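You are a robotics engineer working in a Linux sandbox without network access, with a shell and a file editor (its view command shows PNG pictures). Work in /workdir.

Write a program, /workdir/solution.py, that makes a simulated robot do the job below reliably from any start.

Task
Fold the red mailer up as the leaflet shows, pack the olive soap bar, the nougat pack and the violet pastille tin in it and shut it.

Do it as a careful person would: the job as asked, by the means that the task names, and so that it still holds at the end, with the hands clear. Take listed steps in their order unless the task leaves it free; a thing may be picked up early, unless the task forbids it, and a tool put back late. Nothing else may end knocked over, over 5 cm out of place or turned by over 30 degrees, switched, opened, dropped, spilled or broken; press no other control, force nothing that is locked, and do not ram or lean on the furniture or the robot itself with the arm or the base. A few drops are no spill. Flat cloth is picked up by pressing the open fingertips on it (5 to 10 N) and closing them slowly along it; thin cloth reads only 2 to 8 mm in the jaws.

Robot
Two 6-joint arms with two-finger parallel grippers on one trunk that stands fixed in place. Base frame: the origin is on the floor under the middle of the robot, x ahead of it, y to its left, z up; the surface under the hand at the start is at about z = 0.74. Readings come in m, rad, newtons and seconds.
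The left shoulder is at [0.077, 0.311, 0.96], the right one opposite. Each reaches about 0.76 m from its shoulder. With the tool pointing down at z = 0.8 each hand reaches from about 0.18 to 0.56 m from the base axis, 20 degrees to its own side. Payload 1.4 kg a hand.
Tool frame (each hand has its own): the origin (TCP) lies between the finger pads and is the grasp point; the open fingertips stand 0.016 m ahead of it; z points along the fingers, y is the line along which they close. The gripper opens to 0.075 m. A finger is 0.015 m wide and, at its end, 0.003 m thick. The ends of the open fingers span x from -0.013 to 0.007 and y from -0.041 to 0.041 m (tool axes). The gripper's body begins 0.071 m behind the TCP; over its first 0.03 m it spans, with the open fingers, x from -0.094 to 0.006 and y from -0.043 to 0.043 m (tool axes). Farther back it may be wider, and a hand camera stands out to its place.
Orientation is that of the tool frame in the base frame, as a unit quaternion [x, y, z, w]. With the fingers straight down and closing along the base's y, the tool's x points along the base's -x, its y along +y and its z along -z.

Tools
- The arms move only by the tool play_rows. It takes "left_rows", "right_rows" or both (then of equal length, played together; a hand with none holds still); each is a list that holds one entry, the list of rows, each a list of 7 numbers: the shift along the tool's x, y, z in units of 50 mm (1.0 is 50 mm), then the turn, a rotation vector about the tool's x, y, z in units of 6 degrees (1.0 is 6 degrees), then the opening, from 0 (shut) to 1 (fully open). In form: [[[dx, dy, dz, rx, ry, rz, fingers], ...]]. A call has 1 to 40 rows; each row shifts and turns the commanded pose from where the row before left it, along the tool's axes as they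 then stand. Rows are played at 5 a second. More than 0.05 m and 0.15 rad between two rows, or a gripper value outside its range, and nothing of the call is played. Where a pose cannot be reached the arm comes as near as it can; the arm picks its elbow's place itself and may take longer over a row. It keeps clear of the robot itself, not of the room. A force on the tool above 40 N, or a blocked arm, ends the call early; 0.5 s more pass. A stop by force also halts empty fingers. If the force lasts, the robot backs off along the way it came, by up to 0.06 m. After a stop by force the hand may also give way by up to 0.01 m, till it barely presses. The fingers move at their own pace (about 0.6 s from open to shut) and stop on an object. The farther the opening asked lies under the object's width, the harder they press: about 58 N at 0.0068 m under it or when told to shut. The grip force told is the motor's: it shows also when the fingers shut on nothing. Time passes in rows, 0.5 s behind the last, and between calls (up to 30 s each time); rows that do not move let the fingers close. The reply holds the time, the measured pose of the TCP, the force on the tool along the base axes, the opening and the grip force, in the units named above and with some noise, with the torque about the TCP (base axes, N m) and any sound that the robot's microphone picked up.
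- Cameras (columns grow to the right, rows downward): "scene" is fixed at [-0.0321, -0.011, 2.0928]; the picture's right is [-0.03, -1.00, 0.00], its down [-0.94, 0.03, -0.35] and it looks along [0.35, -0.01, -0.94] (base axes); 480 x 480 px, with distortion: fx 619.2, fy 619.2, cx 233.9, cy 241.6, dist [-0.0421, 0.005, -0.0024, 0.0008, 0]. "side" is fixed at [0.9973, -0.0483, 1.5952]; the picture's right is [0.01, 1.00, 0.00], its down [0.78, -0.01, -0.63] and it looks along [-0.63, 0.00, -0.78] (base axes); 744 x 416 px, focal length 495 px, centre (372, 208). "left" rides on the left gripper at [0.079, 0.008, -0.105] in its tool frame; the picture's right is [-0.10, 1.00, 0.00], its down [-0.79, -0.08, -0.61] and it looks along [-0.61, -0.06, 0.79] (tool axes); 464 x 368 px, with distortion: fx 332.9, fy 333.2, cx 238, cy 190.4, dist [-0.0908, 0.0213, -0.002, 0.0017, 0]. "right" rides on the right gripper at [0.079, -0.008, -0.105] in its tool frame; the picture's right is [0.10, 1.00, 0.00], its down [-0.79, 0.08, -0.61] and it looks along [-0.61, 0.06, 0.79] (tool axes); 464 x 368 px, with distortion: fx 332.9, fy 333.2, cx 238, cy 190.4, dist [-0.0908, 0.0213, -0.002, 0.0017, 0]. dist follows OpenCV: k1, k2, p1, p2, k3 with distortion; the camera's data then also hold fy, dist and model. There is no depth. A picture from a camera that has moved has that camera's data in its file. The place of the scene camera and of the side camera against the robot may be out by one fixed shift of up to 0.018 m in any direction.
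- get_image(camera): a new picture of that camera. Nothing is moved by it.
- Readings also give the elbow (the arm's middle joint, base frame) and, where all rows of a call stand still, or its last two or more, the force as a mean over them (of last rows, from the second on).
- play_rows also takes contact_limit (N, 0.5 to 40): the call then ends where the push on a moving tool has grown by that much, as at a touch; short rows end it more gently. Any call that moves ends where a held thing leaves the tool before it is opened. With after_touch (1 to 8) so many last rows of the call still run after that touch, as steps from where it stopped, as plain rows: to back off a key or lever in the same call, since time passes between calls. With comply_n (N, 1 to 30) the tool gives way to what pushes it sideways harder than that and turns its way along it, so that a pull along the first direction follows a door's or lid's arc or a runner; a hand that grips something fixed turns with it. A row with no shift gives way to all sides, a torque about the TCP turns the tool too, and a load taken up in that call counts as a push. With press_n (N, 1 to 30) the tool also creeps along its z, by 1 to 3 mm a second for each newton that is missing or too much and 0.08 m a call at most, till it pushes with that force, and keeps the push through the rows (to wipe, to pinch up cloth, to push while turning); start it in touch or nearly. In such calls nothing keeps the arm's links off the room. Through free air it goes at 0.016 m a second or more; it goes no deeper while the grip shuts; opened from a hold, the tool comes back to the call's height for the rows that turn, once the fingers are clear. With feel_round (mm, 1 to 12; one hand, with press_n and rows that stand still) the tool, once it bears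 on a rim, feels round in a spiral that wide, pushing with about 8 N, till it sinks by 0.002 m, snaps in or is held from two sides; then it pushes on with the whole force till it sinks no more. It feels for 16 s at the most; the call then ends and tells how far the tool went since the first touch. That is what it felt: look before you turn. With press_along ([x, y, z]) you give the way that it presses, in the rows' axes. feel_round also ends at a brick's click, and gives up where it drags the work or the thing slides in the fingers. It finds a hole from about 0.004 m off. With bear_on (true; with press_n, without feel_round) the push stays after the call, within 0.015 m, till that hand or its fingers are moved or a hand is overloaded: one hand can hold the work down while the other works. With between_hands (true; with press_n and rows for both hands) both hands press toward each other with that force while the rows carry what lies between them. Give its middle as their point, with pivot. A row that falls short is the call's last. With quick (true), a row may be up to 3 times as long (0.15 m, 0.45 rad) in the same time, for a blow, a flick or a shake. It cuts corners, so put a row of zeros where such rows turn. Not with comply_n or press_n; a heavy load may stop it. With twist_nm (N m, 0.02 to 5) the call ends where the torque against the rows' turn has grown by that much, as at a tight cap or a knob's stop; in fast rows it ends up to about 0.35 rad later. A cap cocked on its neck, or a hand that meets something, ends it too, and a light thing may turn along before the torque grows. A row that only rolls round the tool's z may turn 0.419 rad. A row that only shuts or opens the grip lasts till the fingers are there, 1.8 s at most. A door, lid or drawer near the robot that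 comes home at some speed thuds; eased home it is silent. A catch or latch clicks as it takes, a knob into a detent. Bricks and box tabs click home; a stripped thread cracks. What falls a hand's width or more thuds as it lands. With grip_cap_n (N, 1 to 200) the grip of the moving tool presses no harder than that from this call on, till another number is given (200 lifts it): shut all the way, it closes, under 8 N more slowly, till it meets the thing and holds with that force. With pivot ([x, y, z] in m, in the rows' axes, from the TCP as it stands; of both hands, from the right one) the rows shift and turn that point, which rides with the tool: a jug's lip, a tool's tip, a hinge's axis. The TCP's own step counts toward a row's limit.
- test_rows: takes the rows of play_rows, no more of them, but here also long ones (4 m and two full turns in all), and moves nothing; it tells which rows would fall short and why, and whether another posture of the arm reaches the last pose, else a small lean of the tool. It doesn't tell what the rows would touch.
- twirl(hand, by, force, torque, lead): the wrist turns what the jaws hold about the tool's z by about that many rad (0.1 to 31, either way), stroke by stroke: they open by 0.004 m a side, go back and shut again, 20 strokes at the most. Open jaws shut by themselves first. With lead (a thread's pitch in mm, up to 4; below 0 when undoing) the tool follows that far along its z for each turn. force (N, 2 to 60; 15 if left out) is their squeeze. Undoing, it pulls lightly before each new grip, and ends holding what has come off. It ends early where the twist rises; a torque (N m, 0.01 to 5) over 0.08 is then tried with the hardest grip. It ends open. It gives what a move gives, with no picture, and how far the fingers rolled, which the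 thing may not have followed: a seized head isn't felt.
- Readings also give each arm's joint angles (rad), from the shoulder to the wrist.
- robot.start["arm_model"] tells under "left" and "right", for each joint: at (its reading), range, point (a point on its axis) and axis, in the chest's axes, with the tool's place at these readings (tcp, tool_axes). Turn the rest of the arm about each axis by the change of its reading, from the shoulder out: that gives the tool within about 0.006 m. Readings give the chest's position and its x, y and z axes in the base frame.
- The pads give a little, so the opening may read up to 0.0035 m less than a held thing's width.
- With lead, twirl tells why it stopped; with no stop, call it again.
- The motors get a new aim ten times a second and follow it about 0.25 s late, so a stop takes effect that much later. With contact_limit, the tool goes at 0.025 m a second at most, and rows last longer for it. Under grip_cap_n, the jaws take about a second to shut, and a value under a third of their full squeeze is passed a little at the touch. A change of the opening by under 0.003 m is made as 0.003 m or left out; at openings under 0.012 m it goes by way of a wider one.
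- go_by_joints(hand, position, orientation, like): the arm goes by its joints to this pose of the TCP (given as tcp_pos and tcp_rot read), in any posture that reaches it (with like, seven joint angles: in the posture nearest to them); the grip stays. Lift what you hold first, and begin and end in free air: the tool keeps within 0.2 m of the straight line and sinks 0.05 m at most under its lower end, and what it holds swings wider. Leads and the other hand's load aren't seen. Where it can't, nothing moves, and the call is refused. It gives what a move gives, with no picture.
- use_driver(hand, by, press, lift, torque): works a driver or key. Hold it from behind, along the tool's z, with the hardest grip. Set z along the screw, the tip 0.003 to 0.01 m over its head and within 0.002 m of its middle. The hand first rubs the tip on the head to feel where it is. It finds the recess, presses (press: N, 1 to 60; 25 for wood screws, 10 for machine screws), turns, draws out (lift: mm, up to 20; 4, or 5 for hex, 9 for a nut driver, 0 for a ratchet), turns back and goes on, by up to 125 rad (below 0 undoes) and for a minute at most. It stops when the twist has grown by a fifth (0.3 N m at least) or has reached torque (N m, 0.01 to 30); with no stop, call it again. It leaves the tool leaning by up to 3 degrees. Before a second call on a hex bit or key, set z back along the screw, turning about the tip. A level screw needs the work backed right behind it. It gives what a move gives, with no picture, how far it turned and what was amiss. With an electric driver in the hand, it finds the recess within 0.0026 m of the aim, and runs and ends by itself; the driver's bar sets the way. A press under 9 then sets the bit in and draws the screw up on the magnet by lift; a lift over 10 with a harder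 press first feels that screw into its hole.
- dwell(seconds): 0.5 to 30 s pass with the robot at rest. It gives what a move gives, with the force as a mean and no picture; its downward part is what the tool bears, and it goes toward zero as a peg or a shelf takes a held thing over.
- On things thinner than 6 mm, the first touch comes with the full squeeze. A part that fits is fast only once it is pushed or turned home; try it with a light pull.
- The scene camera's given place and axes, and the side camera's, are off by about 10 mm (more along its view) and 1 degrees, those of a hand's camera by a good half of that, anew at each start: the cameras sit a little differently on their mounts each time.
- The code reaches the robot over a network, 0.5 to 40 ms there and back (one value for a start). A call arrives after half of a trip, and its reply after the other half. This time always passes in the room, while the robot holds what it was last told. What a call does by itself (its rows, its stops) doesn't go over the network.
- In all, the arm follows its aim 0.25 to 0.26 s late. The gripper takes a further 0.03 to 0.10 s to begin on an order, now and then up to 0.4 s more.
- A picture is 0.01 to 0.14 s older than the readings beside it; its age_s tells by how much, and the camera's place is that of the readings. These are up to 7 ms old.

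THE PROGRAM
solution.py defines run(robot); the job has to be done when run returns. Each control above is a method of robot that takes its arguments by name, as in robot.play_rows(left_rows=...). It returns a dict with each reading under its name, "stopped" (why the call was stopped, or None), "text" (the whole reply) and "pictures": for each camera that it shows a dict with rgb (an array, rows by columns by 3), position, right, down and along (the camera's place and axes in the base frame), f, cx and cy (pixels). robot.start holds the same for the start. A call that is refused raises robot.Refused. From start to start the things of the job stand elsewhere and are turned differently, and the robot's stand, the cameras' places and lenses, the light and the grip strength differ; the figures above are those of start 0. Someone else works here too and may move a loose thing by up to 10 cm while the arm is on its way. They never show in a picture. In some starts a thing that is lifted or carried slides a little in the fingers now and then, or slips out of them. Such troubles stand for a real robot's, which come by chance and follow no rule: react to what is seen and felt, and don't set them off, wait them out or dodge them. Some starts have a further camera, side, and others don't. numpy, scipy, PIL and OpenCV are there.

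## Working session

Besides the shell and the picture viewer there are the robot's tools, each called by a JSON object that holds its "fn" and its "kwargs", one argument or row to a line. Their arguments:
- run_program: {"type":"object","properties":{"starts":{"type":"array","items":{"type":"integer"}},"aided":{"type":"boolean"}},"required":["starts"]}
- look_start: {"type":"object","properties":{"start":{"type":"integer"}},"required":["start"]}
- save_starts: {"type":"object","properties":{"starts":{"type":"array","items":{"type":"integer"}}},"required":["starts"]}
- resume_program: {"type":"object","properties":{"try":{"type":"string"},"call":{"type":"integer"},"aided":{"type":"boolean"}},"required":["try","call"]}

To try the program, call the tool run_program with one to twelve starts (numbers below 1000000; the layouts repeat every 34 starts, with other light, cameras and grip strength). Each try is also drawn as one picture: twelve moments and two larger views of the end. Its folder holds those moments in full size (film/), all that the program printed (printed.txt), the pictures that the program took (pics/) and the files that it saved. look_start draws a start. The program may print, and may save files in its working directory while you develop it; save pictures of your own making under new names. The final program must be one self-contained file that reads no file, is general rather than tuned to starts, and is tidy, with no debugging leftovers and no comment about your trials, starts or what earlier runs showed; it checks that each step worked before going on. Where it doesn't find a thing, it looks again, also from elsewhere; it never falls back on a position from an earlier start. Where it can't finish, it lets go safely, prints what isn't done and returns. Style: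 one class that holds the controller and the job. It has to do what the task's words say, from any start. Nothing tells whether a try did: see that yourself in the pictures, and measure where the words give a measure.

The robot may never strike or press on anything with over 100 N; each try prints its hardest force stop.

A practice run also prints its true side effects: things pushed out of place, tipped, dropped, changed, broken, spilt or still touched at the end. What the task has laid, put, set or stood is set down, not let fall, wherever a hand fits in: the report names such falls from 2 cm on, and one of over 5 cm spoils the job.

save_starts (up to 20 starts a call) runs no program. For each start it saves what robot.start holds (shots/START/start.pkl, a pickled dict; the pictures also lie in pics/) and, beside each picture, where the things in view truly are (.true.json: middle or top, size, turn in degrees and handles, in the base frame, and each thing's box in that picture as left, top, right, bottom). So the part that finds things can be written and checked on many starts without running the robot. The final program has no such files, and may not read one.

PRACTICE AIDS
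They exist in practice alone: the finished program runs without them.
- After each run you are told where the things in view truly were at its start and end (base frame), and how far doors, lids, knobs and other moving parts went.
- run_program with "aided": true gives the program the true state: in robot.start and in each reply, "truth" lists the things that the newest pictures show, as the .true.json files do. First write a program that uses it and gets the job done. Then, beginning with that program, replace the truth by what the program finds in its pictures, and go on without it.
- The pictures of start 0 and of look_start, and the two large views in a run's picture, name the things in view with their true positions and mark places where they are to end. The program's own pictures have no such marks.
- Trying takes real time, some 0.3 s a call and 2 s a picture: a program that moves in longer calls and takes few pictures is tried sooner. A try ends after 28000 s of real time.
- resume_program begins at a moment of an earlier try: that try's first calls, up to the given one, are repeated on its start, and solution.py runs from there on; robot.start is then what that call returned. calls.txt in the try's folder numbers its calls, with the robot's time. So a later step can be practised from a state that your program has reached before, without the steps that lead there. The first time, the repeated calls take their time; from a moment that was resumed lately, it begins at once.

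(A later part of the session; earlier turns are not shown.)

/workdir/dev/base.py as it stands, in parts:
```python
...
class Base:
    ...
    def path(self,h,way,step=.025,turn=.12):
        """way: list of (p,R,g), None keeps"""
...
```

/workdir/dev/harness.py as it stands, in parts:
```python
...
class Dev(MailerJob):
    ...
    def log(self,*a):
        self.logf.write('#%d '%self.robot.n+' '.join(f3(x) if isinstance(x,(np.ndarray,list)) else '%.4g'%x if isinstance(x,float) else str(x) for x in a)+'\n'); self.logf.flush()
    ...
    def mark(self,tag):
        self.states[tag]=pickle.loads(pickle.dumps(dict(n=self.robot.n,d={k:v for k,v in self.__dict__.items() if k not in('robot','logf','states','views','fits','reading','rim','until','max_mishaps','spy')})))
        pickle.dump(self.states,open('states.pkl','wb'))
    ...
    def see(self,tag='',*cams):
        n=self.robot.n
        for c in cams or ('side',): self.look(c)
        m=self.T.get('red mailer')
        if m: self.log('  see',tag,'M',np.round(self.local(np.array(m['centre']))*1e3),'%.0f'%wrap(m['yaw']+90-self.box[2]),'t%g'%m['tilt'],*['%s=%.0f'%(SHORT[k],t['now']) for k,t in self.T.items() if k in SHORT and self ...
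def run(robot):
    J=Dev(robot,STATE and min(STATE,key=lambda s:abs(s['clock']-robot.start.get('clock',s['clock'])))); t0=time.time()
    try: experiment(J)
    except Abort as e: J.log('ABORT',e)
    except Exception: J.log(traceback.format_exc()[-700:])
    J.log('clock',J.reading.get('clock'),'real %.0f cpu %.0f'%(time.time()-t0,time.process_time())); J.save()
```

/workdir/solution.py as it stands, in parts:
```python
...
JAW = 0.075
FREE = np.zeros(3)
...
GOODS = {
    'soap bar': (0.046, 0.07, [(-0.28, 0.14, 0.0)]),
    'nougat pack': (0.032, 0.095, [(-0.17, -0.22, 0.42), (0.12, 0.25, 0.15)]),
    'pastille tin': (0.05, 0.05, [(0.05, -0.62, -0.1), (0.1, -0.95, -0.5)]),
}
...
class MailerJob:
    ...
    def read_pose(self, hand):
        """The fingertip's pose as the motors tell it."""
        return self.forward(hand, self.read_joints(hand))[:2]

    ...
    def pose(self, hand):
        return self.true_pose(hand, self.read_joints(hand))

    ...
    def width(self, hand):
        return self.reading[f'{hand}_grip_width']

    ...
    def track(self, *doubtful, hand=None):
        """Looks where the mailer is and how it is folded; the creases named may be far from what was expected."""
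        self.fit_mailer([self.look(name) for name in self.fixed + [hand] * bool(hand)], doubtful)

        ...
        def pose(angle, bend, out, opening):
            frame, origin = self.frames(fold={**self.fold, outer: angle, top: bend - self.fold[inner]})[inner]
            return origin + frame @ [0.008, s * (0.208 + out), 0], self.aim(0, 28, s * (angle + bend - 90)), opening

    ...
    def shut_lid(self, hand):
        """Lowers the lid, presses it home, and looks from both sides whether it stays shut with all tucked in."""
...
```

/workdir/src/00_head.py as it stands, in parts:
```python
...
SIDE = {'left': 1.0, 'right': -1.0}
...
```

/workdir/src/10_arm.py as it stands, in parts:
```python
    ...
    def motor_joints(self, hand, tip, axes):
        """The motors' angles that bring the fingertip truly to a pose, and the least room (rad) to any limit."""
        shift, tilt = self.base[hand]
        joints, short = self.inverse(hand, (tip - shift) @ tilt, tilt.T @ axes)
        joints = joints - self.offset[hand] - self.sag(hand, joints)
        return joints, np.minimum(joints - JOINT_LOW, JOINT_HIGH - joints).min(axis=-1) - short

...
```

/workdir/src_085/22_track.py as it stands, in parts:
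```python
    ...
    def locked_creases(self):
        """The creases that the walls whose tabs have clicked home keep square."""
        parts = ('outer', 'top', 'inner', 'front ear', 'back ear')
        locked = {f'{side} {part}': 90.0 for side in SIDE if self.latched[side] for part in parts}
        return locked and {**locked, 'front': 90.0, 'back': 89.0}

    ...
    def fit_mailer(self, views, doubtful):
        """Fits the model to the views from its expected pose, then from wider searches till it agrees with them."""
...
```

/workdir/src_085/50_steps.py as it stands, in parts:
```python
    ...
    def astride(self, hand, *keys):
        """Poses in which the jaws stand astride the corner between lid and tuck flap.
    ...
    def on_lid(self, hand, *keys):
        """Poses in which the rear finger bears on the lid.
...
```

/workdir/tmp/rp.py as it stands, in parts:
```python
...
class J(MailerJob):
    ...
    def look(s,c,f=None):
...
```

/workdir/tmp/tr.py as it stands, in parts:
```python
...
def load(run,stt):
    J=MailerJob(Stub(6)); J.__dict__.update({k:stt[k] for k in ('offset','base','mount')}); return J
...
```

View /workdir/tmp/m.png

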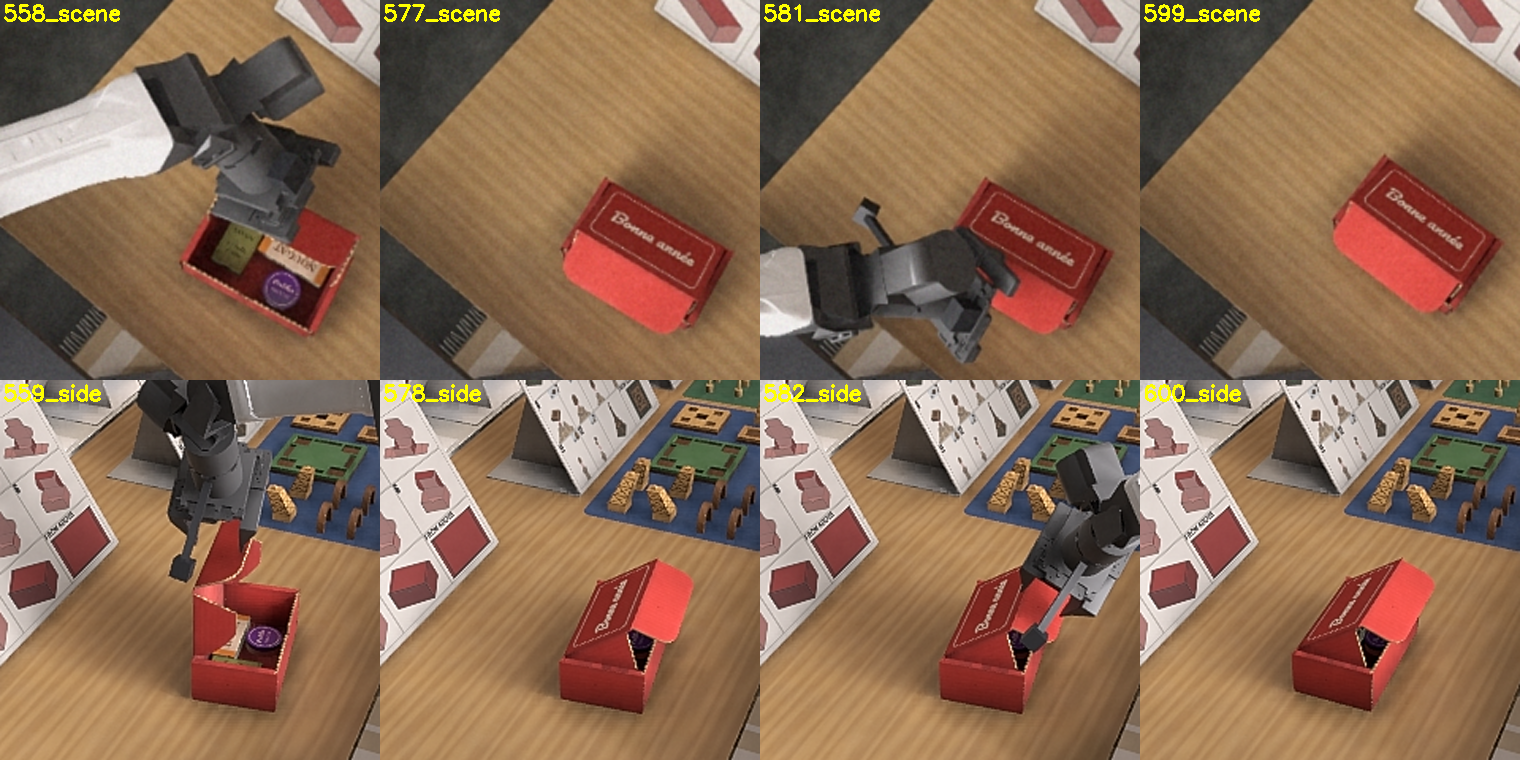

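```bash
cd /workdir && export OMP_NUM_THREADS=1 && python3 -c "
import json
for p in ['558_scene','559_side']:
    j=json.load(open(f'runs/086_start6801/pics/{p}.json')); print({k:j[k] for k in ('position','right','along')})
"; sed -n 490,536p runs/086_start6801/calls.txt | tr '\n' ';' ; echo; sed -n 1,132p src/22_track.py; cat dev/harness.py | head -130
```

```text
{'position': [0.251, -0.003, 1.6926], 'right': [0.6313, -0.7755, 0.0], 'along': [0.209, 0.1701, -0.963]}
{'position': [0.075, 0.9722, 1.5372], 'right': [-0.9088, -0.4172, 0.0], 'along': [0.3339, -0.7273, -0.5996]}
490 1046.7 s get_image;491 1050.1 s play_rows;492 1050.1 s get_image;493 1050.1 s get_image;494 1059.4 s play_rows;495 1060.1 s play_rows;496 1060.1 s get_image;497 1060.2 s get_image;498 1062.4 s play_rows;499 1064.0 s play_rows;500 1066.1 s play_rows;501 1072.4 s play_rows;502 1072.4 s get_image;503 1072.4 s get_image;504 1079.1 s play_rows;505 1079.2 s get_image;506 1079.2 s get_image;507 1080.6 s play_rows;508 1081.3 s play_rows;509 1082.1 s play_rows;510 1083.2 s play_rows;511 1087.3 s play_rows;512 1090.8 s dwell;513 1094.4 s play_rows;514 1099.3 s play_rows;515 1107.8 s dwell;516 1112.0 s play_rows;517 1115.6 s play_rows;518 1115.6 s get_image;519 1120.6 s play_rows;520 1120.6 s get_image;521 1120.7 s get_image;522 1129.0 s play_rows;523 1129.8 s play_rows;524 1130.5 s play_rows;525 1131.3 s play_rows;526 1131.3 s get_image;527 1131.3 s get_image;528 1136.2 s play_rows;529 1137.9 s play_rows;530 1139.2 s play_rows;531 1141.1 s play_rows;532 1141.8 s play_rows;533 1142.5 s play_rows;534 1146.2 s play_rows;535 1176.7 s dwell;536 1178.6 s play_rows;

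    # ------------------------------------------------------------------ following the mailer

    def locked_creases(self):
        """The creases that the walls whose tabs have clicked home keep square."""
        parts = ('outer', 'top', 'inner', 'front ear', 'back ear')
        locked = {f'{side} {part}': 90.0 for side in SIDE if self.latched[side] for part in parts}
        return locked and {**locked, 'front': 90.0, 'back': 89.0}

    def overlap(self, views, box, fold):
        """The area (m^2, all views together) that is red inside the model's silhouette, less the area that isn't."""
        frames = self.frames(box, fold)
        return sum(float(cv2.sumElems(view['evidence'] * self.silhouette(view, frames))[0]) for view in views)

    def scan_creases(self, views, panels, expected):
        """Tries each of these creases at all angles; where the views can't tell, it stays as expected.

        The silhouette tells, and so does a panel's pale cut edge. A tilted floor leaves the back wall flat."""
        def merit(fold, panel):
            axes, origin = self.frames(fold=fold)[panel]
            rim = self.rim[panel][0] @ axes.T + origin
            cut = sum(self.sample(view['cut'], self.project(view, rim)).sum() for view in views)
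            surprise = min(abs(fold[panel] - expected[panel]) / 30, 1)
            return self.overlap(views, self.box, fold) + 3e-5 * cut - 1.2e-4 * surprise

        for panel in panels:
            sweep = np.arange(-10 * (panel != 'floor'), self.most(panel) + 1, 5.0)
            folds = [{**self.fold, panel: angle, **({'back': angle} if panel == 'floor' and angle else {})}
                     for angle in np.r_[expected[panel], self.fold[panel], sweep]]
            self.fold = max(folds, key=lambda fold: merit(fold, panel))

    @staticmethod
    def most(panel):
        """The largest angle that a crease is looked for at."""
        return 90 if panel in ('floor', 'front', 'back') or 'outer' in panel else 95 if panel == 'lid' else 135

    def scan_table(self, views, turned=48):
        """Looks for the mailer, folded as expected, round its expected place and turned by up to so much."""
        view, half = views[0], 70
        middle = self.at(0, 0, 0.03)
        per_metre = (self.project(view, middle + np.eye(3)[:2] / 100) - self.project(view, middle)) * 100
        padded = cv2.copyMakeBorder(view['evidence'], half, half, half, half, cv2.BORDER_CONSTANT, value=0)
        boxes = [self.box]
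        for heading in self.box[2] + np.arange(-turned, turned + 1, 6):
            shape = self.silhouette(view, self.frames([*self.box[:2], heading])).astype('f')
            pixel = cv2.minMaxLoc(cv2.matchTemplate(padded, shape, cv2.TM_CCORR))[3]
            boxes.append(np.r_[self.box[:2] + np.linalg.solve(per_metre.T, np.array(pixel) - half), heading])
        self.box = max(boxes, key=lambda box: self.overlap(views, box, self.fold) + 3e-4 * (box is boxes[0]))

    def fit_edges(self, views, doubtful):
        """Fits the mailer's pose and its creases to the edges of the red, each as freely as it is in doubt."""
        panels = [panel for panel in PANELS if panel != 'floor' and panel not in self.locked_creases()
                  and (panel in doubtful or self.fold['back' if panel == 'lid' else panel] > 15)]
        most = [self.most(panel) for panel in panels]
        start = np.r_[self.box, [self.fold[panel] for panel in panels]]
        slack = np.r_[0.006, 0.006, 3, [8 if panel in doubtful else 3 for panel in panels]]

        def frames(state):
            return self.frames(state[:3], {**self.fold, **dict(zip(panels, state[3:]))})

        def errors(state):
            placed = frames(state)
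            edges = [self.robust(self.misfit(view, placed, found) / noise) / 2 for view, found, noise in matches]
            return np.concatenate([*edges, (state - start) / slack, np.maximum(state[3:] - most, 0)])

        state = start
        for reach in (7, 4, 2.5):
            matches = [(view, self.edges(view, frames(state), reach * view['zoom']), reach * view['zoom'] / 4)
                       for view in views]
            state = least_squares(errors, state, x_scale=slack, max_nfev=8).x
        self.box = np.r_[state[:2], wrap(state[2])]
        self.fold.update(zip(panels, np.minimum(state[3:], most)))

    def weigh(self, view):
        """Adds to a view what each pixel says for the mailer being there, and where thin pale lines cross the red."""
        pixel = np.linalg.norm(self.at(0, 0, 0.03) - view['place']) / view['f']
        zoom = max(1, 0.0015 / pixel)
        thin, wide = (np.ones((2 * int(1.5 * zoom) + more,) * 2, 'u1') for more in (1, 3))
        closed = cv2.morphologyEx((view['red'] | view['hidden']).astype('u1'), cv2.MORPH_CLOSE, wide)
        outside = ~binary_fill_holes(closed)
        well_in, well_out = (cv2.erode(part.astype('u1'), thin) for part in (~outside, outside))
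        evidence = view['red'] * well_in - (0.5 + 0.5 * view['ground']) * well_out
        cut = (cv2.morphologyEx(view['red_green'], cv2.MORPH_BLACKHAT, wide) > 0.2) & ~outside & ~view['hidden']
        view.update(zoom=zoom, evidence=(evidence * pixel ** 2).astype('f'), ground=closed == 0,
                    cut=cv2.blur(cv2.dilate(cut.astype('f'), thin), wide.shape))

    def fit_mailer(self, views, doubtful):
        """Fits the model to the views from its expected pose, then from wider searches till it agrees with them."""
        for view in views:
            self.weigh(view)
        locked = self.locked_creases()
        box, expected, fits = self.box, {**self.fold, **locked}, []
        doubtful = [panel for panel in doubtful if panel not in locked]
        for turned in (0, 48, 180):
            self.box, self.fold = box, dict(expected)
            if turned:
                self.scan_table(views, turned)
            self.scan_creases(views, doubtful, expected)
            self.scan_table(views)
            self.scan_creases(views, doubtful, expected)
            self.fit_edges(views, doubtful)
            fits.append((self.overlap(views, self.box, self.fold) - 2e-6 * turned, self.box, self.fold))
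            _, self.box, self.fold = max(fits, key=lambda fit: fit[0])
            agreement = self.agreement(views)
            if agreement > 0.93 and (turned or not doubtful):
                return
        if agreement < 0.7:
            self.box, self.fold = box, expected
            raise Hindered('the mailer does not look as it should')

    def agreement(self, views):
        """One where the views show red all over the model's silhouette, zero where they do so on half of it."""
        covered = np.concatenate([view['evidence'][self.silhouette(view, self.frames()) > 0] for view in views])
        return covered.sum() / (np.abs(covered).sum() + 1e-4)

    def track(self, *doubtful, hand=None):
        """Looks where the mailer is and how it is folded; the creases named may be far from what was expected."""
        self.fit_mailer([self.look(name) for name in self.fixed + [hand] * bool(hand)], doubtful)

    def inspect(self, hands, place, yaws, slope, *doubtful):
        """As track, with a close look by each of these hands, which then stand clear; gives what they saw.

        The place (a, b, z) to look at and the yaws to look along are given for the left hand."""
        views = []
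        for hand in hands:
            s = SIDE[hand]
            views.append(self.gaze(hand, self.at(*np.multiply(place, [1, s, 1])), [0.26, 0.3],
                                   self.box[2] + s * np.array(yaws), slope))
            self.park(hand)
        views = list(filter(None, views))
        self.fit_mailer([self.look(name) for name in self.fixed] + views, doubtful)
        return views


# ======================= dev harness =======================
import pickle, time, os, traceback, builtins
def f3(a): return '['+' '.join('%.4g'%(round(float(x),4)) for x in np.ravel(a))+']'
ABBR={'front wall':'front','back wall':'back','tuck flap':'flap','lid':'lid','olive soap bar':'soap bar','violet pastille tin':'pastille tin'}
for _s in SIDE:
    for _a,_b in (('front ear','front ear'),('back ear','back ear'),('outer wall','outer'),('wall top','top'),('inner wall','inner'),('lid wing','wing')): ABBR[_s+' '+_a]=_s+' '+_b
SHORT={n:(''.join(w[0] for w in n.split()).upper() if ' ' in n else n) for n in PANELS}
class Abort(Exception): pass
class Counting:
    def __init__(s,robot,job,n0): s.r=robot; s.n=n0; s.start=robot.start; s.job=job
    def __getattr__(s,k):
        f=getattr(s.r,k)
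        if k=='Refused': return f
        def g(**kw):
            s.n+=1; return f(**kw)
        return g
class Dev(MailerJob):
    until=None; max_mishaps=3; spy=()
    def __init__(self,robot,state=None):
        global print
        self.logf=open('log.txt','w'); self.T={}; self.age={}; self.states={}; self.views=[]; self.fits=[]; self.shown={}; self.nstep=0; self.mishaps=0
        super().__init__(Counting(robot,self,0))
        if state: self.__dict__.update(state['d']); self.robot.n=state['n']; self.mishaps=0; self.nstep-=1
        self.take(robot.start); print=lambda *a:(builtins.print(*a),self.log('!!',*[str(x)[:170] for x in a]))
    def log(self,*a):
        self.logf.write('#%d '%self.robot.n+' '.join(f3(x) if isinstance(x,(np.ndarray,list)) else '%.4g'%x if isinstance(x,float) else str(x) for x in a)+'\n'); self.logf.flush()
    def take(self,r):
        open('texts.txt','a').write('#%d %s\n%s\n'%(self.robot.n,[k for k in r if not k.startswith(('left','right'))],r.get('text','')[:1500]))
        super().take(r)
        if r.get('pictures'):
            for t in r.get('truth') or []:
                n=t['name'].replace('red mailer ',''); n=ABBR.get(n,n); self.T[n]=t; self.age[n]=self.robot.n
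        if r.get('heard'): self.log('~ SOUND',r['heard'])
        if r.get('stopped') or 'out of reach' in r.get('text',''): self.log('~ STOP',(r.get('stopped') or '')[:110],re.findall(r'(\w+) hand out of reach.*?\((row.*?)\)',r['text']).__str__())
        if 'left_tcp_pos' in r and hasattr(self,'goal'):
            for h in SIDE:
                open('trace.txt','a').write('#%d %s at %s err %s F %s cmdF %s w %.1f\n'%(self.robot.n,h[0],f3(np.round(self.local(self.pose(h)[0])*1000)),f3(np.round(turn('z',-self.box[2])@(self.pose(h)[0]-self._goal(h)[0])*1000)),f3(np.round(turn('z',-self.box[2])@self.force(h))),f3(np.round(turn('z',-self.box[2])@self._goal(h)[3])),self.width(h)*1000)) if self.pose(h)[0][2]<.96 or abs(self.pose(h)[0][1])<.4 else 0
        return r
    def _goal(self,h): return getattr(self,'_ends',{}).get(h,self.goal[h])
    def play(self,paths,*a,**k):
        self._ends={h:(*p[-1],FREE)[:4] for h,p in paths.items()}
        try: super().play(paths,*a,**k)
        finally: self._ends={}
    def take_up_slack(self,h):
        s=self.sent[h]; super().take_up_slack(h)
        if s is not self.sent[h]: self.log('~ SLACK',h,np.linalg.norm(s[0]-self.sent[h][0]),np.linalg.norm(spin_of(s[1].T@self.sent[h][1])))
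    def command(self,hand,tip,axes,force):
        j,m=self.motor_joints(hand,tip,axes)
        if m<0 and self.robot.n!=getattr(self,'_un',0): self._un=self.robot.n; self.log('~ UNREACH',hand,tip,m,j)
        return super().command(hand,tip,axes,force)
    def look(self,name):
        v=super().look(name); v['n']=self.robot.n
        self.views.append(dict(n=self.robot.n,name=name,pic={k:v[k] for k in v if k not in('light','glaring','red_green','red','ground','colour','hidden')},T=dict(self.T),age=dict(self.age))); return v
    def true_box(self):
        m=self.T['red mailer']; return np.array([*m['centre'][:2],wrap(m['yaw']+90)])
    def fit_mailer(self,views,doubtful,*a,**k):
        before=(self.box.copy(),dict(self.fold)); r=super().fit_mailer(views,doubtful,*a,**k); n0=min(v['n'] for v in views)
        self.fits.append(dict(views=[v['n'] for v in views],doubtful=doubtful,before=before,after=(self.box.copy(),dict(self.fold)),T=dict(self.T),age=dict(self.age)))
        out=[]
        if 'red mailer' in self.T:
            e=self.box-self.true_box(); d=self.box-before[0]; m=self.T['red mailer']
            out.append('e(%.0f %.0f %.0f)'%(e[0]*1e3,e[1]*1e3,wrap(e[2]))*int(max(abs(e[0]+.002),abs(e[1]))>.0025 or abs(wrap(e[2]))>1.5)+' tilt%g'%m['tilt']*int(m['tilt']>1))
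            for k in PANELS:
                t=self.T.get(k,{}).get('now'); fresh=self.age.get(k,0)>=n0
                if t is None or k=='floor': continue
                if fresh and (abs(t-self.shown.get(k,0))>3.5 or abs(t-self.fold[k])>9): out.append('%s=%.0f'%(SHORT[k],t)+('/%.0f'%self.fold[k])*int(abs(t-self.fold[k])>3.5)); self.shown[k]=t
                elif not fresh and k in doubtful and len(doubtful)<6: out.append('%s=?/%.0f'%(SHORT[k],self.fold[k]))
        else: d=self.box-before[0]; out+=['%s/%.0f'%(SHORT[k],self.fold[k]) for k in doubtful if abs(self.fold[k])>5]
        self.log('= B(%.0f %.0f %.0f)'%(self.box[0]*1e3,self.box[1]*1e3,wrap(self.box[2])),'d(%.0f %.0f %.0f)'%(d[0]*1e3,d[1]*1e3,wrap(d[2]))*int(max(abs(d[:2]))>.005 or abs(wrap(d[2]))>3),*filter(None,out)); return r
    def spot(self,name,views,*a,**k):
        p=super().spot(name,views,*a,**k); t=self.T.get(name)
        if p is None: self.log('o',name[:4],'unseen',''.join(v['name'][0] for v in views))
        elif t:
            e=(p[:2]-t['centre'][:2])*1e3; ey=wrap(p[2]-t['yaw']-90,180)*('tin' not in name); inbox=np.abs(self.local(np.array(t['centre']))[:2]).max()<.09
            if max(abs(e))>(9 if len(views)>1 else 4) or abs(ey)>8 or inbox: self.log('o',name[:4],''.join(v['name'][0] for v in views),'e(%.0f %.0f %.0f)'%(*e,ey),*(['in',np.round(self.local(np.array(t['centre']))*1e3),'%.0f'%wrap(t['yaw']+90-self.box[2],180),'t%g'%t['tilt']]*int(inbox)))
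        return p
    def mark(self,tag):
        self.states[tag]=pickle.loads(pickle.dumps(dict(n=self.robot.n,d={k:v for k,v in self.__dict__.items() if k not in('robot','logf','states','views','fits','reading','rim','until','max_mishaps','spy')})))
        pickle.dump(self.states,open('states.pkl','wb'))
    def next_step(self):
        s=super().next_step(); self.nstep+=1; self.mark(str(self.nstep)); self.save()
        what=s and (s.stations and self.make_room(s.stations) or s).what; self.log('>',self.nstep,(what or 'END').replace('the ',''))
        if self.until and what and re.search(self.until,what): raise Abort('until')
        return s
    def recover(self,c_):
        self.mishaps+=1
        for c in self.fixed: self.look(c)
        if self.mishaps>self.max_mishaps: raise Abort('mishaps')
        super().recover(c_)
    def save(self): pickle.dump(self.views,open('views.pkl','wb')); pickle.dump(self.fits,open('fits.pkl','wb'))
    def local(self,p): return turn('z',-self.box[2])@(p-self.at(0,0,0))
    def st(self,tag,h):
        p,R=self.pose(h); self.log(tag,h[0],'at',np.round(self.local(p)*1000,1),'err',np.round(turn('z',-self.box[2])@(p-self.goal[h][0])*1000,1),'F',np.round(turn('z',-self.box[2])@self.force(h),0),'w',self.width(h)*1000)
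    def see(self,tag='',*cams):
        n=self.robot.n
        for c in cams or ('side',): self.look(c)
        m=self.T.get('red mailer')
        if m: self.log('  see',tag,'M',np.round(self.local(np.array(m['centre']))*1e3),'%.0f'%wrap(m['yaw']+90-self.box[2]),'t%g'%m['tilt'],*['%s=%.0f'%(SHORT[k],t['now']) for k,t in self.T.items() if k in SHORT and self.age[k]>n and abs(t['now']-self.shown.get(k,0))>2 and self.shown.update({k:t['now']}) is None])
def run(robot):
    J=Dev(robot,STATE and min(STATE,key=lambda s:abs(s['clock']-robot.start.get('clock',s['clock'])))); t0=time.time()
    try: experiment(J)
    except Abort as e: J.log('ABORT',e)
    except Exception: J.log(traceback.format_exc()[-700:])
    J.log('clock',J.reading.get('clock'),'real %.0f cpu %.0f'%(time.time()-t0,time.process_time())); J.save()
```

{"fn": "save_starts", "kwargs": {
  "starts": [6801]
}}

```text
shots/6801: start.pkl, pics/000_scene.true.json, pics/000_right.true.json, pics/000_left.true.json, pics/000_side.true.json
```

```bash
cd /workdir && export OMP_NUM_THREADS=1 && cat dev/mk.py && cat > tmp/rp2.py <<'EOF'
import sys
sys.argv=['x','6801']
exec(open('/workdir/tmp/rp.py').read())
print('lid station',j.stations['lid'],'offsets',{h:np.degrees(j.offset[h]) for h in SIDE})
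j.latched=dict.fromkeys(SIDE,True); j.fold.update(j.locked_creases()); j.fold.update({'left wing':90,'right wing':90,'flap':73,'lid':0}); j.box=j.stations['lid'].copy(); j.wings_in=set(SIDE)
def fit(ks,*dd):
    j.fit_mailer([j.look(os.path.basename(f)[4:-4],f) for k in ks for f in glob.glob(d+f'{k}_*.png')],dd); print(ks,j.box,{k:round(float(j.fold[k])) for k in ('lid','flap','left wing','right wing')})
fit([550,552,553],'flap','lid')
st={k:v for k,v in j.__dict__.items() if k not in('robot','reading','rim')}; pickle.dump(st,open('/workdir/tmp/st6801.pkl','wb'))
flap,lid=j.fold['flap'],j.fold['lid']
keys=[(lid+2,flap,.046,0,0),(lid+5,95,.046,2.5,0),(lid+2,122,.036,2.5,0),(20,122,.036,2.5,3.5),(42,122,.035,2,3.5),(57,121,.034,2,3.5),(64,121,.033,2,3.5),(70,120,.032,1.5,3.5)]
for k in keys:
    p=j.astride('left',k)[0]; q,m=j.motor_joints('left',p[0],p[1]); print(np.round(k[:2]),q,round(float(m),2),'gap %.0f'%(p[2]*75))
for k in [(70,.037,35,4),(74,.045,14,4),(78,.065,5,4),(91,.07,0,11)]:
    p=j.on_lid('left',k)[0]; q,m=j.motor_joints('left',p[0],p[1]); print(k,q,round(float(m),2))
fit([558,559]); j.fold.update(lid=90,flap=90)
fit([571,575,577,578],'lid','flap','left wing','right wing'); fit([581,582]); j.fold.update(lid=90,flap=90); fit([593,596,599,600],'lid','flap','left wing','right wing')
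EOF
python3 tmp/rp2.py
```

```text
#!/usr/bin/env python3
# mk.py EXP[:UNTIL] [RUN TAG]  -> solution.py = src + harness + dev/EXP.py, with the state marked TAG in RUN embedded
import sys,glob,pickle,base64,os
os.chdir('/workdir')
src=''.join(open(f).read() for f in sorted(glob.glob('src/*.py')))
if sys.argv[1]!='final':
    st='None'; exp,_,until=sys.argv[1].partition(':')
    S=[]
    for r,tag in zip(sys.argv[2::2],sys.argv[3::2]):
        run=sorted(glob.glob('runs/*'+r))[-1]; s=pickle.load(open(run+'/states.pkl','rb'))[tag]
        s['clock']=[float(l.split()[1]) for l in open(run+'/calls.txt') if l.split()[0]==str(s['n'])][0]; S.append(s); print('resume',os.path.basename(run),'call',s['n'],s['clock'])
    if S: st='pickle.loads(__import__("base64").b64decode(%r))'%base64.b64encode(pickle.dumps(S))
    src=src[:src.index('def run(robot)')]+open('dev/harness.py').read()+'STATE='+st+'\nUNTIL=%r\n'%(until or None)+open('dev/'+exp+'.py').read()
open('solution.py','w').write(src); compile(src,'solution.py','exec')
6801 box [ 0.399  0.063 27.561] near 0.23200000000000015 L 0.396000000000001 R -0.2879999999999996 far [0.852 0.816 0.712 0.712 0.716 0.716 0.716 0.716 0.82 ] station [  0.43   0.11 -66.  ]
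lid station [ 0.41  0.05 12.  ] offsets {'left': array([-0.062, -0.196, -0.451,  2.503, -0.181, -2.333]), 'right': array([-0.392,  0.064, -0.284, -2.417, -0.8  , -0.022])}
[550, 552, 553] [ 0.407  0.051 10.262] {'lid': 1, 'flap': 67, 'left wing': 91, 'right wing': 89}
[ 3. 67.] [ 0.421  0.361  1.592  0.731  1.076 -0.834] 0.8 gap 56
[ 6. 95.] [ 0.435  0.349  1.708  0.619  1.082 -0.82 ] 0.92 gap 56
[  3. 122.] [ 0.422  0.39   1.703  0.59   1.077 -0.833] 0.95 gap 34
[ 20 122] [ 0.472  0.3    1.891  0.433  1.126 -0.796] 1.09 gap 35
[ 42 122] [ 0.58   0.177  2.205  0.079  1.293 -0.77 ] 0.85 gap 36
[ 57 121] [ 0.679  0.151  2.423 -0.243  1.464 -0.783] 0.63 gap 37
[ 64 121] [ 0.716  0.174  2.493 -0.38   1.528 -0.795] 0.56 gap 37
[ 70 120] [ 0.747  0.208  2.548 -0.504  1.583 -0.808] 0.51 gap 37
(70, 0.037, 35, 4) [ 0.755  0.2    2.554 -0.503  1.589 -0.803] 0.5
(74, 0.045, 14, 4) [ 0.626  0.211  2.318 -0.051  1.295 -0.713] 0.74
(78, 0.065, 5, 4) [ 0.592  0.249  2.237  0.093  1.182 -0.68 ] 0.82
(91, 0.07, 0, 11) [ 0.57   0.313  2.204  0.122  1.119 -0.671] 0.85Traceback (most recent call last):
  File "/workdir/tmp/rp2.py", line 16, in <module>
    fit([558,559]); j.fold.update(lid=90,flap=90)
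    ~~~^^^^^^^^^^^
  File "/workdir/tmp/rp2.py", line 7, in fit
    j.fit_mailer([j.look(os.path.basename(f)[4:-4],f) for k in ks for f in glob.glob(d+f'{k}_*.png')],dd); print(ks,j.box,{k:round(float(j.fold[k])) for k in ('lid','flap','left wing','right wing')})
    ~~~~~~~~~~~~^^^^^^^^^^^^^^^^^^^^^^^^^^^^^^^^^^^^^^^^^^^^^^^^^^^^^^^^^^^^^^^^^^^^^^^^^^^^^^^^^^^^^^^^^
  File "<string>", line 884, in fit_mailer
Hindered: the mailer does not look as it should
```

```bash
cd /workdir && export OMP_NUM_THREADS=1 && grep -n "self.packed\|self.carried" src/*.py | cut -c1-170; sed -i 's/^fit(\[558,559\]); //; s/fit(\[581,582\]); //' tmp/rp2.py && python3 tmp/rp2.py | tail -2; cat dev/full.py | head -5; cat dev/smoke.py
```

```text
src/00_head.py:192:        self.goods, self.packed, self.carried, self.decoys = {}, {}, set(), collections.defaultdict(list)
src/45_goods.py:204:        self.carried.add(name)
src/45_goods.py:235:        pose = self.look_inside(name, 'left') if name in self.carried else None
src/45_goods.py:251:        self.packed[name] = pose
src/60_job.py:24:            if name not in self.goods and name not in self.carried:
src/60_job.py:43:            if name not in self.packed:
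[571, 575, 577, 578] [0.417 0.058 8.008] {'lid': 56, 'flap': 51, 'left wing': 96, 'right wing': 77}
[593, 596, 599, 600] [0.445 0.063 1.544] {'lid': 56, 'flap': 53, 'left wing': 83, 'right wing': 95}
def nudge(J,side): MailerJob.nudge_back(J,side); J.see('nudged','scene')
Dev.nudge_back=nudge
def experiment(J):
    J.until=UNTIL; J.do()
def gape(J,v):
# runs solution.py against a stub up to its first robot call
import pickle,os,tempfile
src=open('/workdir/solution.py').read(); os.chdir(tempfile.mkdtemp())
class First(BaseException): pass
class R:
    class Refused(Exception): pass
    start=dict(pickle.load(open('/workdir/shots/0/start.pkl','rb')),text='')
    def __getattr__(s,k):
        def f(**kw): raise First(k)
        return f
exec(compile(src,'solution.py','exec'))
try: run(R()); print('NO CALL',open('log.txt').read())
except First as e: print('ok, first call',e)
```

```bash
cd /workdir && export OMP_NUM_THREADS=1 && cat > dev/lid1.py <<'EOF'
exec_full=1
def spy_play(J,paths,*a,**k):
    Dev_play(J,paths,*a,**k)
    if getattr(J,'spying',0) and len(paths['left'])>0 and 'left' in paths:
        J.st('','left'); J.see('','side','scene')
Dev_play=Dev.play
def play_split(J,paths,*a,**k):
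    if getattr(J,'spying',0) and 'left' in paths and len(paths['left'])>4:
        p=paths['left']
        for i in range(0,len(p),4): spy_play(J,{'left':p[i:i+4]},*a,**k)
    elif 'left' in paths: spy_play(J,paths,*a,**k)
    else: Dev_play(J,paths,*a,**k)
Dev.play=play_split
def come_to(J,*a): MailerJob.come_to(J,*a); J.spying=1
Dev.come_to=come_to
def inspect(J,*a): J.spying=0; return MailerJob.inspect(J,*a)
Dev.inspect=inspect
def experiment(J):
    J.sent={h:J.read_pose(h) for h in SIDE}; J.goal={h:(*J.pose(h),J.width(h)/JAW,FREE) for h in SIDE}; J.trim=dict.fromkeys(SIDE,np.zeros(6))
    J.carried=set(GOODS); J.packed=dict.fromkeys(GOODS); J.goods={}
    J.track(); J.log('fold',J.fold['lid'],J.fold['flap']); J.mark('a')
    J.shut_lid('left'); J.log('shut',J.shut); J.mark('b')
EOF
python3 - <<'EOF'
import pickle,base64,glob
src=''.join(open(f).read() for f in sorted(glob.glob('src/*.py')))
d=pickle.load(open('tmp/st6801.pkl','rb')); d.pop('decoys',None)
S=[dict(d=d,n=521,clock=1120.7)]
st='pickle.loads(__import__("base64").b64decode(%r))'%base64.b64encode(pickle.dumps(S))
src=src[:src.index('def run(robot)')]+open('dev/harness.py').read()+'STATE='+st+'\nUNTIL=None\n'+open('dev/lid1.py').read()
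open('solution.py','w').write(src); print(len(src), list(d))
EOF
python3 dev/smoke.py
```

```text
151839 ['offset', 'base', 'sent', 'trim', 'goal', 'stations', 'seating', 'load', 'latched', 'wings_in', 'shut', 'mount', 'fixed', 'box', 'fold', 'wood', 'near', 'left', 'right', 'far', 'goods', 'packed', 'carried', 'chance']
ok, first call get_image
```

{"fn": "resume_program", "kwargs": {
  "try": "086_start6801",
  "call": 521,
  "aided": true
}}

```text
start 6801: the program ran to its end; ended at 1204 s after 73 calls; force stops 0; side effects: none; picture: runs/092_start6801/film.png
truly, at the start (base frame, m): red mailer middle [0.401, 0.063, 0.741], turned -62.0 degrees; olive soap bar middle [0.581, 0.275, 0.748], turned -79.0 degrees; red mailer inside top [0.405, 0.065, 0.743], turned -62.0 degrees; nougat pack middle [0.292, -0.176, 0.748], turned 31.0 degrees; violet pastille tin middle [0.424, 0.339, 0.748], turned -101.0 degrees; red mailer front wall middle [0.326, 0.024, 0.741], turned to 0.0 degrees (shut 90.0, open 0.0); red mailer right front ear middle [0.379, -0.076, 0.741], turned to -0.0 degrees (shut 90.0, open 0.0); red mailer left inner wall middle [0.311, 0.235, 0.741], turned to 0.0 degrees (shut 90.0, open 0.0); red mailer left wall top middle [0.327, 0.205, 0.741], turned to 0.0 degrees (shut 90.0, open 0.0); red mailer left front ear middle [0.274, 0.125, 0.741], turned to -0.0 degrees (shut 90.0, open 0.0); red mailer left outer wall middle [0.343, 0.174, 0.741], turned to -0.0 degrees (shut 90.0, open 0.0); red mailer left back ear middle [0.423, 0.203, 0.741], turned to 0.0 degrees (shut 90.0, open 0.0); red mailer right outer wall middle [0.459, -0.048, 0.741], turned to -0.0 degrees (shut 90.0, open 0.0); red mailer right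 wall top middle [0.475, -0.078, 0.741], turned to 0.0 degrees (shut 90.0, open 0.0); red mailer right inner wall middle [0.491, -0.109, 0.741], turned to 0.0 degrees (shut 90.0, open 0.0); red mailer left lid wing middle [0.503, 0.235, 0.741], turned to 0.0 degrees (shut 90.0, open 0.0)
truly, at the end (base frame, m): small tower leg middle [0.299, -0.446, 0.766], turned 0.0 degrees; small tower leg middle [0.305, -0.383, 0.766], turned 90.0 degrees; small tower leg middle [0.299, -0.503, 0.766], turned -90.0 degrees; tower arch middle [0.368, -0.42, 0.762], turned -90.0 degrees; small tower leg middle [0.299, -0.314, 0.766], turned -90.0 degrees; tower arch middle [0.368, -0.335, 0.762], turned -90.0 degrees; narrow tower shaft middle [0.34, -0.56, 0.761], turned -90.0 degrees; tower arch middle [0.42, -0.42, 0.762], turned -90.0 degrees; tower arch middle [0.42, -0.335, 0.762], turned -90.0 degrees; large tower leg middle [0.487, -0.417, 0.773], turned -90.0 degrees; large tower leg middle [0.497, -0.331, 0.773], turned 180.0 degrees; tower base middle [0.5, -0.555, 0.747], turned -90.0 degrees; large tower leg middle [0.57, -0.417, 0.773], turned -90.0 degrees; large tower leg middle [0.57, -0.341, 0.773], turned 0.0 degrees
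truly, parts that move: red mailer front wall turns from 90 (shut) to 0 (open) degrees: 0 at the start, -0.6 to 145.9 on the way, 89.4 at the end; red mailer right front ear turns from 90 (shut) to 0 (open) degrees: -0 at the start, -21.7 to 151.5 on the way, 89.5 at the end; red mailer left inner wall turns from 90 (shut) to 0 (open) degrees: 0 at the start, 0 to 115.5 on the way, 91.5 at the end; red mailer left wall top turns from 90 (shut) to 0 (open) degrees: 0 at the start, -0.2 to 98.2 on the way, 87.8 at the end; red mailer left front ear turns from 90 (shut) to 0 (open) degrees: -0 at the start, -21.7 to 157.6 on the way, 89.5 at the end; red mailer left outer wall turns from 90 (shut) to 0 (open) degrees: -0 at the start, -0 to 90.4 on the way, 89.6 at the end; red mailer left back ear turns from 90 (shut) to 0 (open) degrees: 0 at the start, -21.3 to 141.5 on the way, 89.5 at the end; red mailer right outer wall turns from 90 (shut) to 0 (open) degrees: -0 at the start, -0 to 90.7 on the way, 89.6 at the end
```

```bash
cd /workdir && ls runs | tail -3; cut -c1-200 runs/092_start6801/log.txt
```

```text
090_start6814
090_start6833
092_start6801
#523 = B(407 51 10) 
#523 fold 0.7048 64.62
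#527 = B(407 51 10)  back=90 flap=68 LFE=90 LBE=90 LO=90 LT=88 LI=92 LW=89 RT=92 RW=90
#528  l at [33.8 12.1 180.1] err [-0.5 0.1 -3] F [6 -3 3] w 56.1
#530   see  M [3 0 1] 0 t0 flap=83 lid=2 front=90
#531  l at [27.2 12.5 161.9] err [-2.1 0.5 -5.9] F [-5 3 0] w 56.1
#533   see  M [3 0 1] 0 t0 flap=100 lid=6
#534  l at [27.3 13.5 151.7] err [-5 1.5 -4.6] F [-1 0 3] w 48.2
#536   see  M [3 0 1] 0 t0 flap=113
#537  l at [27.3 11.8 146.3] err [-7.5 -0.2 -3.8] F [2 -2 4] w 31.5
#539   see  M [3 0 1] 0 t0 flap=128
#540  l at [9.3 11.3 134.5] err [-8.9 -0.7 -6.7] F [2 0 4] w 33
#542   see  M [2 0 1] 0 t0 lid=18
#543  l at [7.2 11.1 133.5] err [-6.9 -0.9 -4.7] F [4 -1 4] w 33
#545   see  M [2 0 1] 0 t0
#546  l at [-6.4 10.5 120.3] err [-4.4 -1.5 -3.6] F [1 -0 4] w 34.3
#548   see  M [1 1 1] 0 t0 lid=34
#549  l at [-16 11.2 110.3] err [-7.6 -0.8 -5.3] F [2 -0 5] w 34.3
#551   see  M [1 1 1] 0 t0 lid=45
#552  l at [-26.5 12 90.4] err [-7.3 0 -7.2] F [1 -1 2] w 35.4
#554   see  M [1 2 1] 0 t0 flap=123 lid=63
#555  l at [-30.4 11.9 77.5] err [-6.1 -0.1 -3.2] F [3 -1 3] w 35.4
#557   see  M [1 2 1] 0 t0 lid=73
#558  l at [-28.8 12.7 77] err [-4.5 0.7 -3.7] F [-0 -1 -1] w 35.4
#560   see  M [2 1 1] 0 t0
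#561  l at [-27.9 12.8 77.5] err [-3.6 0.8 -3.1] F [-3 1 3] w 35.4
#563   see  M [2 1 1] 0 t0
#564  l at [-24 12.1 80.4] err [0.3 0.1 -0.2] F [-1 1 2] w 35.9
#566   see  M [8 0 1] 0 t0 flap=118
#567  l at [-34 10.3 81.2] err [0.2 -1.7 -0.2] F [-3 3 3] w 43.6
#569   see  M [8 0 1] 0 t0 flap=103
#570  l at [-41.2 10.5 81.1] err [6.5 -1.5 1.7] F [-1 1 3] w 64.9
#572   see  M [7 1 1] 0 t0 lid=75
#573  l at [-53.7 17.9 63.2] err [-1.9 5.9 -5.5] F [-1 1 11] w 68
#575   see  M [1 4 1] 1 t0 flap=88 lid=91 RFE=90
#576  l at [-54.4 18.2 62.9] err [-1.9 6.2 -3.1] F [-5 2 15] w 70.6
#578   see  M [1 4 1] 1 t0
#580  l at [-54.3 13.5 81.6] err [-1.8 1.5 -4.4] F [4 -3 -3] w 70.8
#582   see  M [2 4 1] 1 t0
#583  l at [-53.3 13.1 121] err [-0.8 1.1 -5] F [-4 3 -1] w 70.8
#585   see  M [2 4 1] 1 t0
#594 = B(406 55 11)  RO=90 RI=87 RW=90/100
#594 shut True
#594 clock 1204 real 169 cpu 5
```

```bash
cd /workdir && export OMP_NUM_THREADS=1 && cat > dev/mkl.py <<'EOF'
# mkl.py EXP: resume build for 086_start6801 @521
import pickle,base64,glob,sys,os
os.chdir('/workdir')
src=''.join(open(f).read() for f in sorted(glob.glob('src/*.py')))
d=pickle.load(open('tmp/st6801.pkl','rb')); d.pop('decoys',None)
S=[dict(d=d,n=521,clock=1120.7)]
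st='pickle.loads(__import__("base64").b64decode(%r))'%base64.b64encode(pickle.dumps(S))
src=src[:src.index('def run(robot)')]+open('dev/harness.py').read()+'STATE='+st+'\nUNTIL=None\n'+open('dev/'+sys.argv[1]+'.py').read()
open('solution.py','w').write(src)
EOF
sed -i "s/len(paths\['left'\])>4:/len(paths['left'])>400:/" dev/lid1.py && python3 dev/mkl.py lid1 && python3 dev/smoke.py
```

```text
ok, first call get_image
```

{"fn": "resume_program", "kwargs": {
  "try": "086_start6801",
  "call": 521,
  "aided": true
}}

```text
start 6801: the program ran to its end; ended at 1197 s after 43 calls; force stops 0; side effects: none; picture: runs/093_start6801/film.png
truly, at the start (base frame, m): red mailer middle [0.401, 0.063, 0.741], turned -62.0 degrees; olive soap bar middle [0.581, 0.275, 0.748], turned -79.0 degrees; red mailer inside top [0.405, 0.065, 0.743], turned -62.0 degrees; nougat pack middle [0.292, -0.176, 0.748], turned 31.0 degrees; violet pastille tin middle [0.424, 0.339, 0.748], turned -101.0 degrees; red mailer front wall middle [0.326, 0.024, 0.741], turned to 0.0 degrees (shut 90.0, open 0.0); red mailer right front ear middle [0.379, -0.076, 0.741], turned to -0.0 degrees (shut 90.0, open 0.0); red mailer left inner wall middle [0.311, 0.235, 0.741], turned to 0.0 degrees (shut 90.0, open 0.0); red mailer left wall top middle [0.327, 0.205, 0.741], turned to 0.0 degrees (shut 90.0, open 0.0); red mailer left front ear middle [0.274, 0.125, 0.741], turned to -0.0 degrees (shut 90.0, open 0.0); red mailer left outer wall middle [0.343, 0.174, 0.741], turned to -0.0 degrees (shut 90.0, open 0.0); red mailer left back ear middle [0.423, 0.203, 0.741], turned to 0.0 degrees (shut 90.0, open 0.0); red mailer right outer wall middle [0.459, -0.048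, 0.741], turned to -0.0 degrees (shut 90.0, open 0.0); red mailer right wall top middle [0.475, -0.078, 0.741], turned to 0.0 degrees (shut 90.0, open 0.0); red mailer right inner wall middle [0.491, -0.109, 0.741], turned to 0.0 degrees (shut 90.0, open 0.0); red mailer left lid wing middle [0.503, 0.235, 0.741], turned to 0.0 degrees (shut 90.0, open 0.0)
truly, at the end (base frame, m): small tower leg middle [0.299, -0.446, 0.766], turned 0.0 degrees; small tower leg middle [0.305, -0.383, 0.766], turned 90.0 degrees; small tower leg middle [0.299, -0.503, 0.766], turned -90.0 degrees; tower arch middle [0.368, -0.42, 0.762], turned -90.0 degrees; small tower leg middle [0.299, -0.314, 0.766], turned -90.0 degrees; tower arch middle [0.368, -0.335, 0.762], turned -90.0 degrees; narrow tower shaft middle [0.34, -0.56, 0.761], turned -90.0 degrees; tower arch middle [0.42, -0.42, 0.762], turned -90.0 degrees; tower arch middle [0.42, -0.335, 0.762], turned -90.0 degrees; large tower leg middle [0.487, -0.417, 0.773], turned -90.0 degrees; large tower leg middle [0.497, -0.331, 0.773], turned 180.0 degrees; tower base middle [0.5, -0.555, 0.747], turned -90.0 degrees; large tower leg middle [0.57, -0.417, 0.773], turned -90.0 degrees; large tower leg middle [0.57, -0.341, 0.773], turned 0.0 degrees
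truly, parts that move: red mailer front wall turns from 90 (shut) to 0 (open) degrees: 0 at the start, 0 to 90.5 on the way, 89.4 at the end; red mailer right front ear turns from 90 (shut) to 0 (open) degrees: -0 at the start, -0 to -0 on the way, -0 at the end; red mailer left inner wall turns from 90 (shut) to 0 (open) degrees: 0 at the start, 0 to 91.5 on the way, 91.5 at the end; red mailer left wall top turns from 90 (shut) to 0 (open) degrees: 0 at the start, 0 to 87.8 on the way, 87.8 at the end; red mailer left front ear turns from 90 (shut) to 0 (open) degrees: -0 at the start, -0 to -0 on the way, -0 at the end; red mailer left outer wall turns from 90 (shut) to 0 (open) degrees: -0 at the start, -0 to 89.6 on the way, 89.6 at the end; red mailer left back ear turns from 90 (shut) to 0 (open) degrees: 0 at the start, 0 to 0 on the way, 0 at the end; red mailer right outer wall turns from 90 (shut) to 0 (open) degrees: -0 at the start, -0 to 89.6 on the way, 89.6 at the end
```

```bash
cd /workdir && cut -c1-200 runs/093_start6801/log.txt; cat runs/093_start6801/calls.txt | sed -n '521,560p' | tr '\n' ';'
```

```text
#523 = B(407 51 10) 
#523 fold 0.6705 64.78
#527 = B(407 51 10)  front=90 back=90 flap=68 LO=90 LT=88 LI=92 LW=89 RT=92 RI=87 RW=90
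#528  l at [6 12.3 132.3] err [-8 0.3 -5.9] F [3 0 5] w 34.8
#530   see  M [1 1 1] 0 t0 flap=128 lid=21 RO=90
#531  l at [-16.6 11.6 109.5] err [-8.2 -0.4 -6.1] F [2 -1 6] w 34.8
#533   see  M [1 1 1] 0 t0 lid=45
#534  l at [-26.4 12.4 90.5] err [-7.3 0.4 -7.1] F [1 -1 3] w 34.8
#536   see  M [1 1 1] 0 t0 flap=124 lid=63
#537  l at [-29.7 12.9 76.6] err [-5.4 0.9 -4.1] F [0 -1 3] w 36.1
#539   see  M [1 2 1] 0 t0 lid=72
#540  l at [-29.2 13.1 77.5] err [-4.9 1.1 -3.1] F [0 0 2] w 36.1
#542   see  M [1 2 1] 0 t0
#543  l at [-27.8 13.2 78.2] err [-3.5 1.2 -2.4] F [-1 -1 -3] w 35.9
#545   see  M [2 2 1] 0 t0
#546  l at [-25.5 13 79.5] err [-1.2 1 -1.2] F [-1 -2 -2] w 35.9
#548   see  M [5 1 1] 0 t0
#549  l at [-56.4 19.1 63.2] err [-3.9 7.1 -2.8] F [-4 3 16] w 70.6
#551   see  M [-3 7 1] 1 t0 lid=92
#553  l at [-54.2 13.7 122.2] err [-1.7 1.7 -3.8] F [2 -3 -1] w 70.8
#555   see  M [-3 7 1] 1 t0
#564 = B(400 57 11) d(-8 6 2) flap=88/115 LW=89/135 RW=90/103
#564 shut True
#564 clock 1196 real 137 cpu 4
521 1120.7 s get_image;522 1120.7 s get_image;523 1120.8 s get_image;524 1127.5 s play_rows;525 1128.2 s play_rows;526 1128.2 s get_image;527 1128.3 s get_image;528 1133.3 s play_rows;529 1133.3 s get_image;530 1133.3 s get_image;531 1135.0 s play_rows;532 1135.0 s get_image;533 1135.1 s get_image;534 1136.4 s play_rows;535 1136.4 s get_image;536 1136.5 s get_image;537 1138.3 s play_rows;538 1138.3 s get_image;539 1138.4 s get_image;540 1139.1 s play_rows;541 1139.1 s get_image;542 1139.1 s get_image;543 1139.9 s play_rows;544 1139.9 s get_image;545 1139.9 s get_image;546 1140.9 s play_rows;547 1140.9 s get_image;548 1140.9 s get_image;549 1144.6 s play_rows;550 1144.6 s get_image;551 1144.6 s get_image;552 1175.1 s dwell;553 1177.0 s play_rows;554 1177.0 s get_image;555 1177.0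 s get_image;556 1182.5 s dwell;557 1184.2 s play_rows;558 1184.2 s get_image;559 1189.2 s play_rows;560 1192.9 s play_rows;
```

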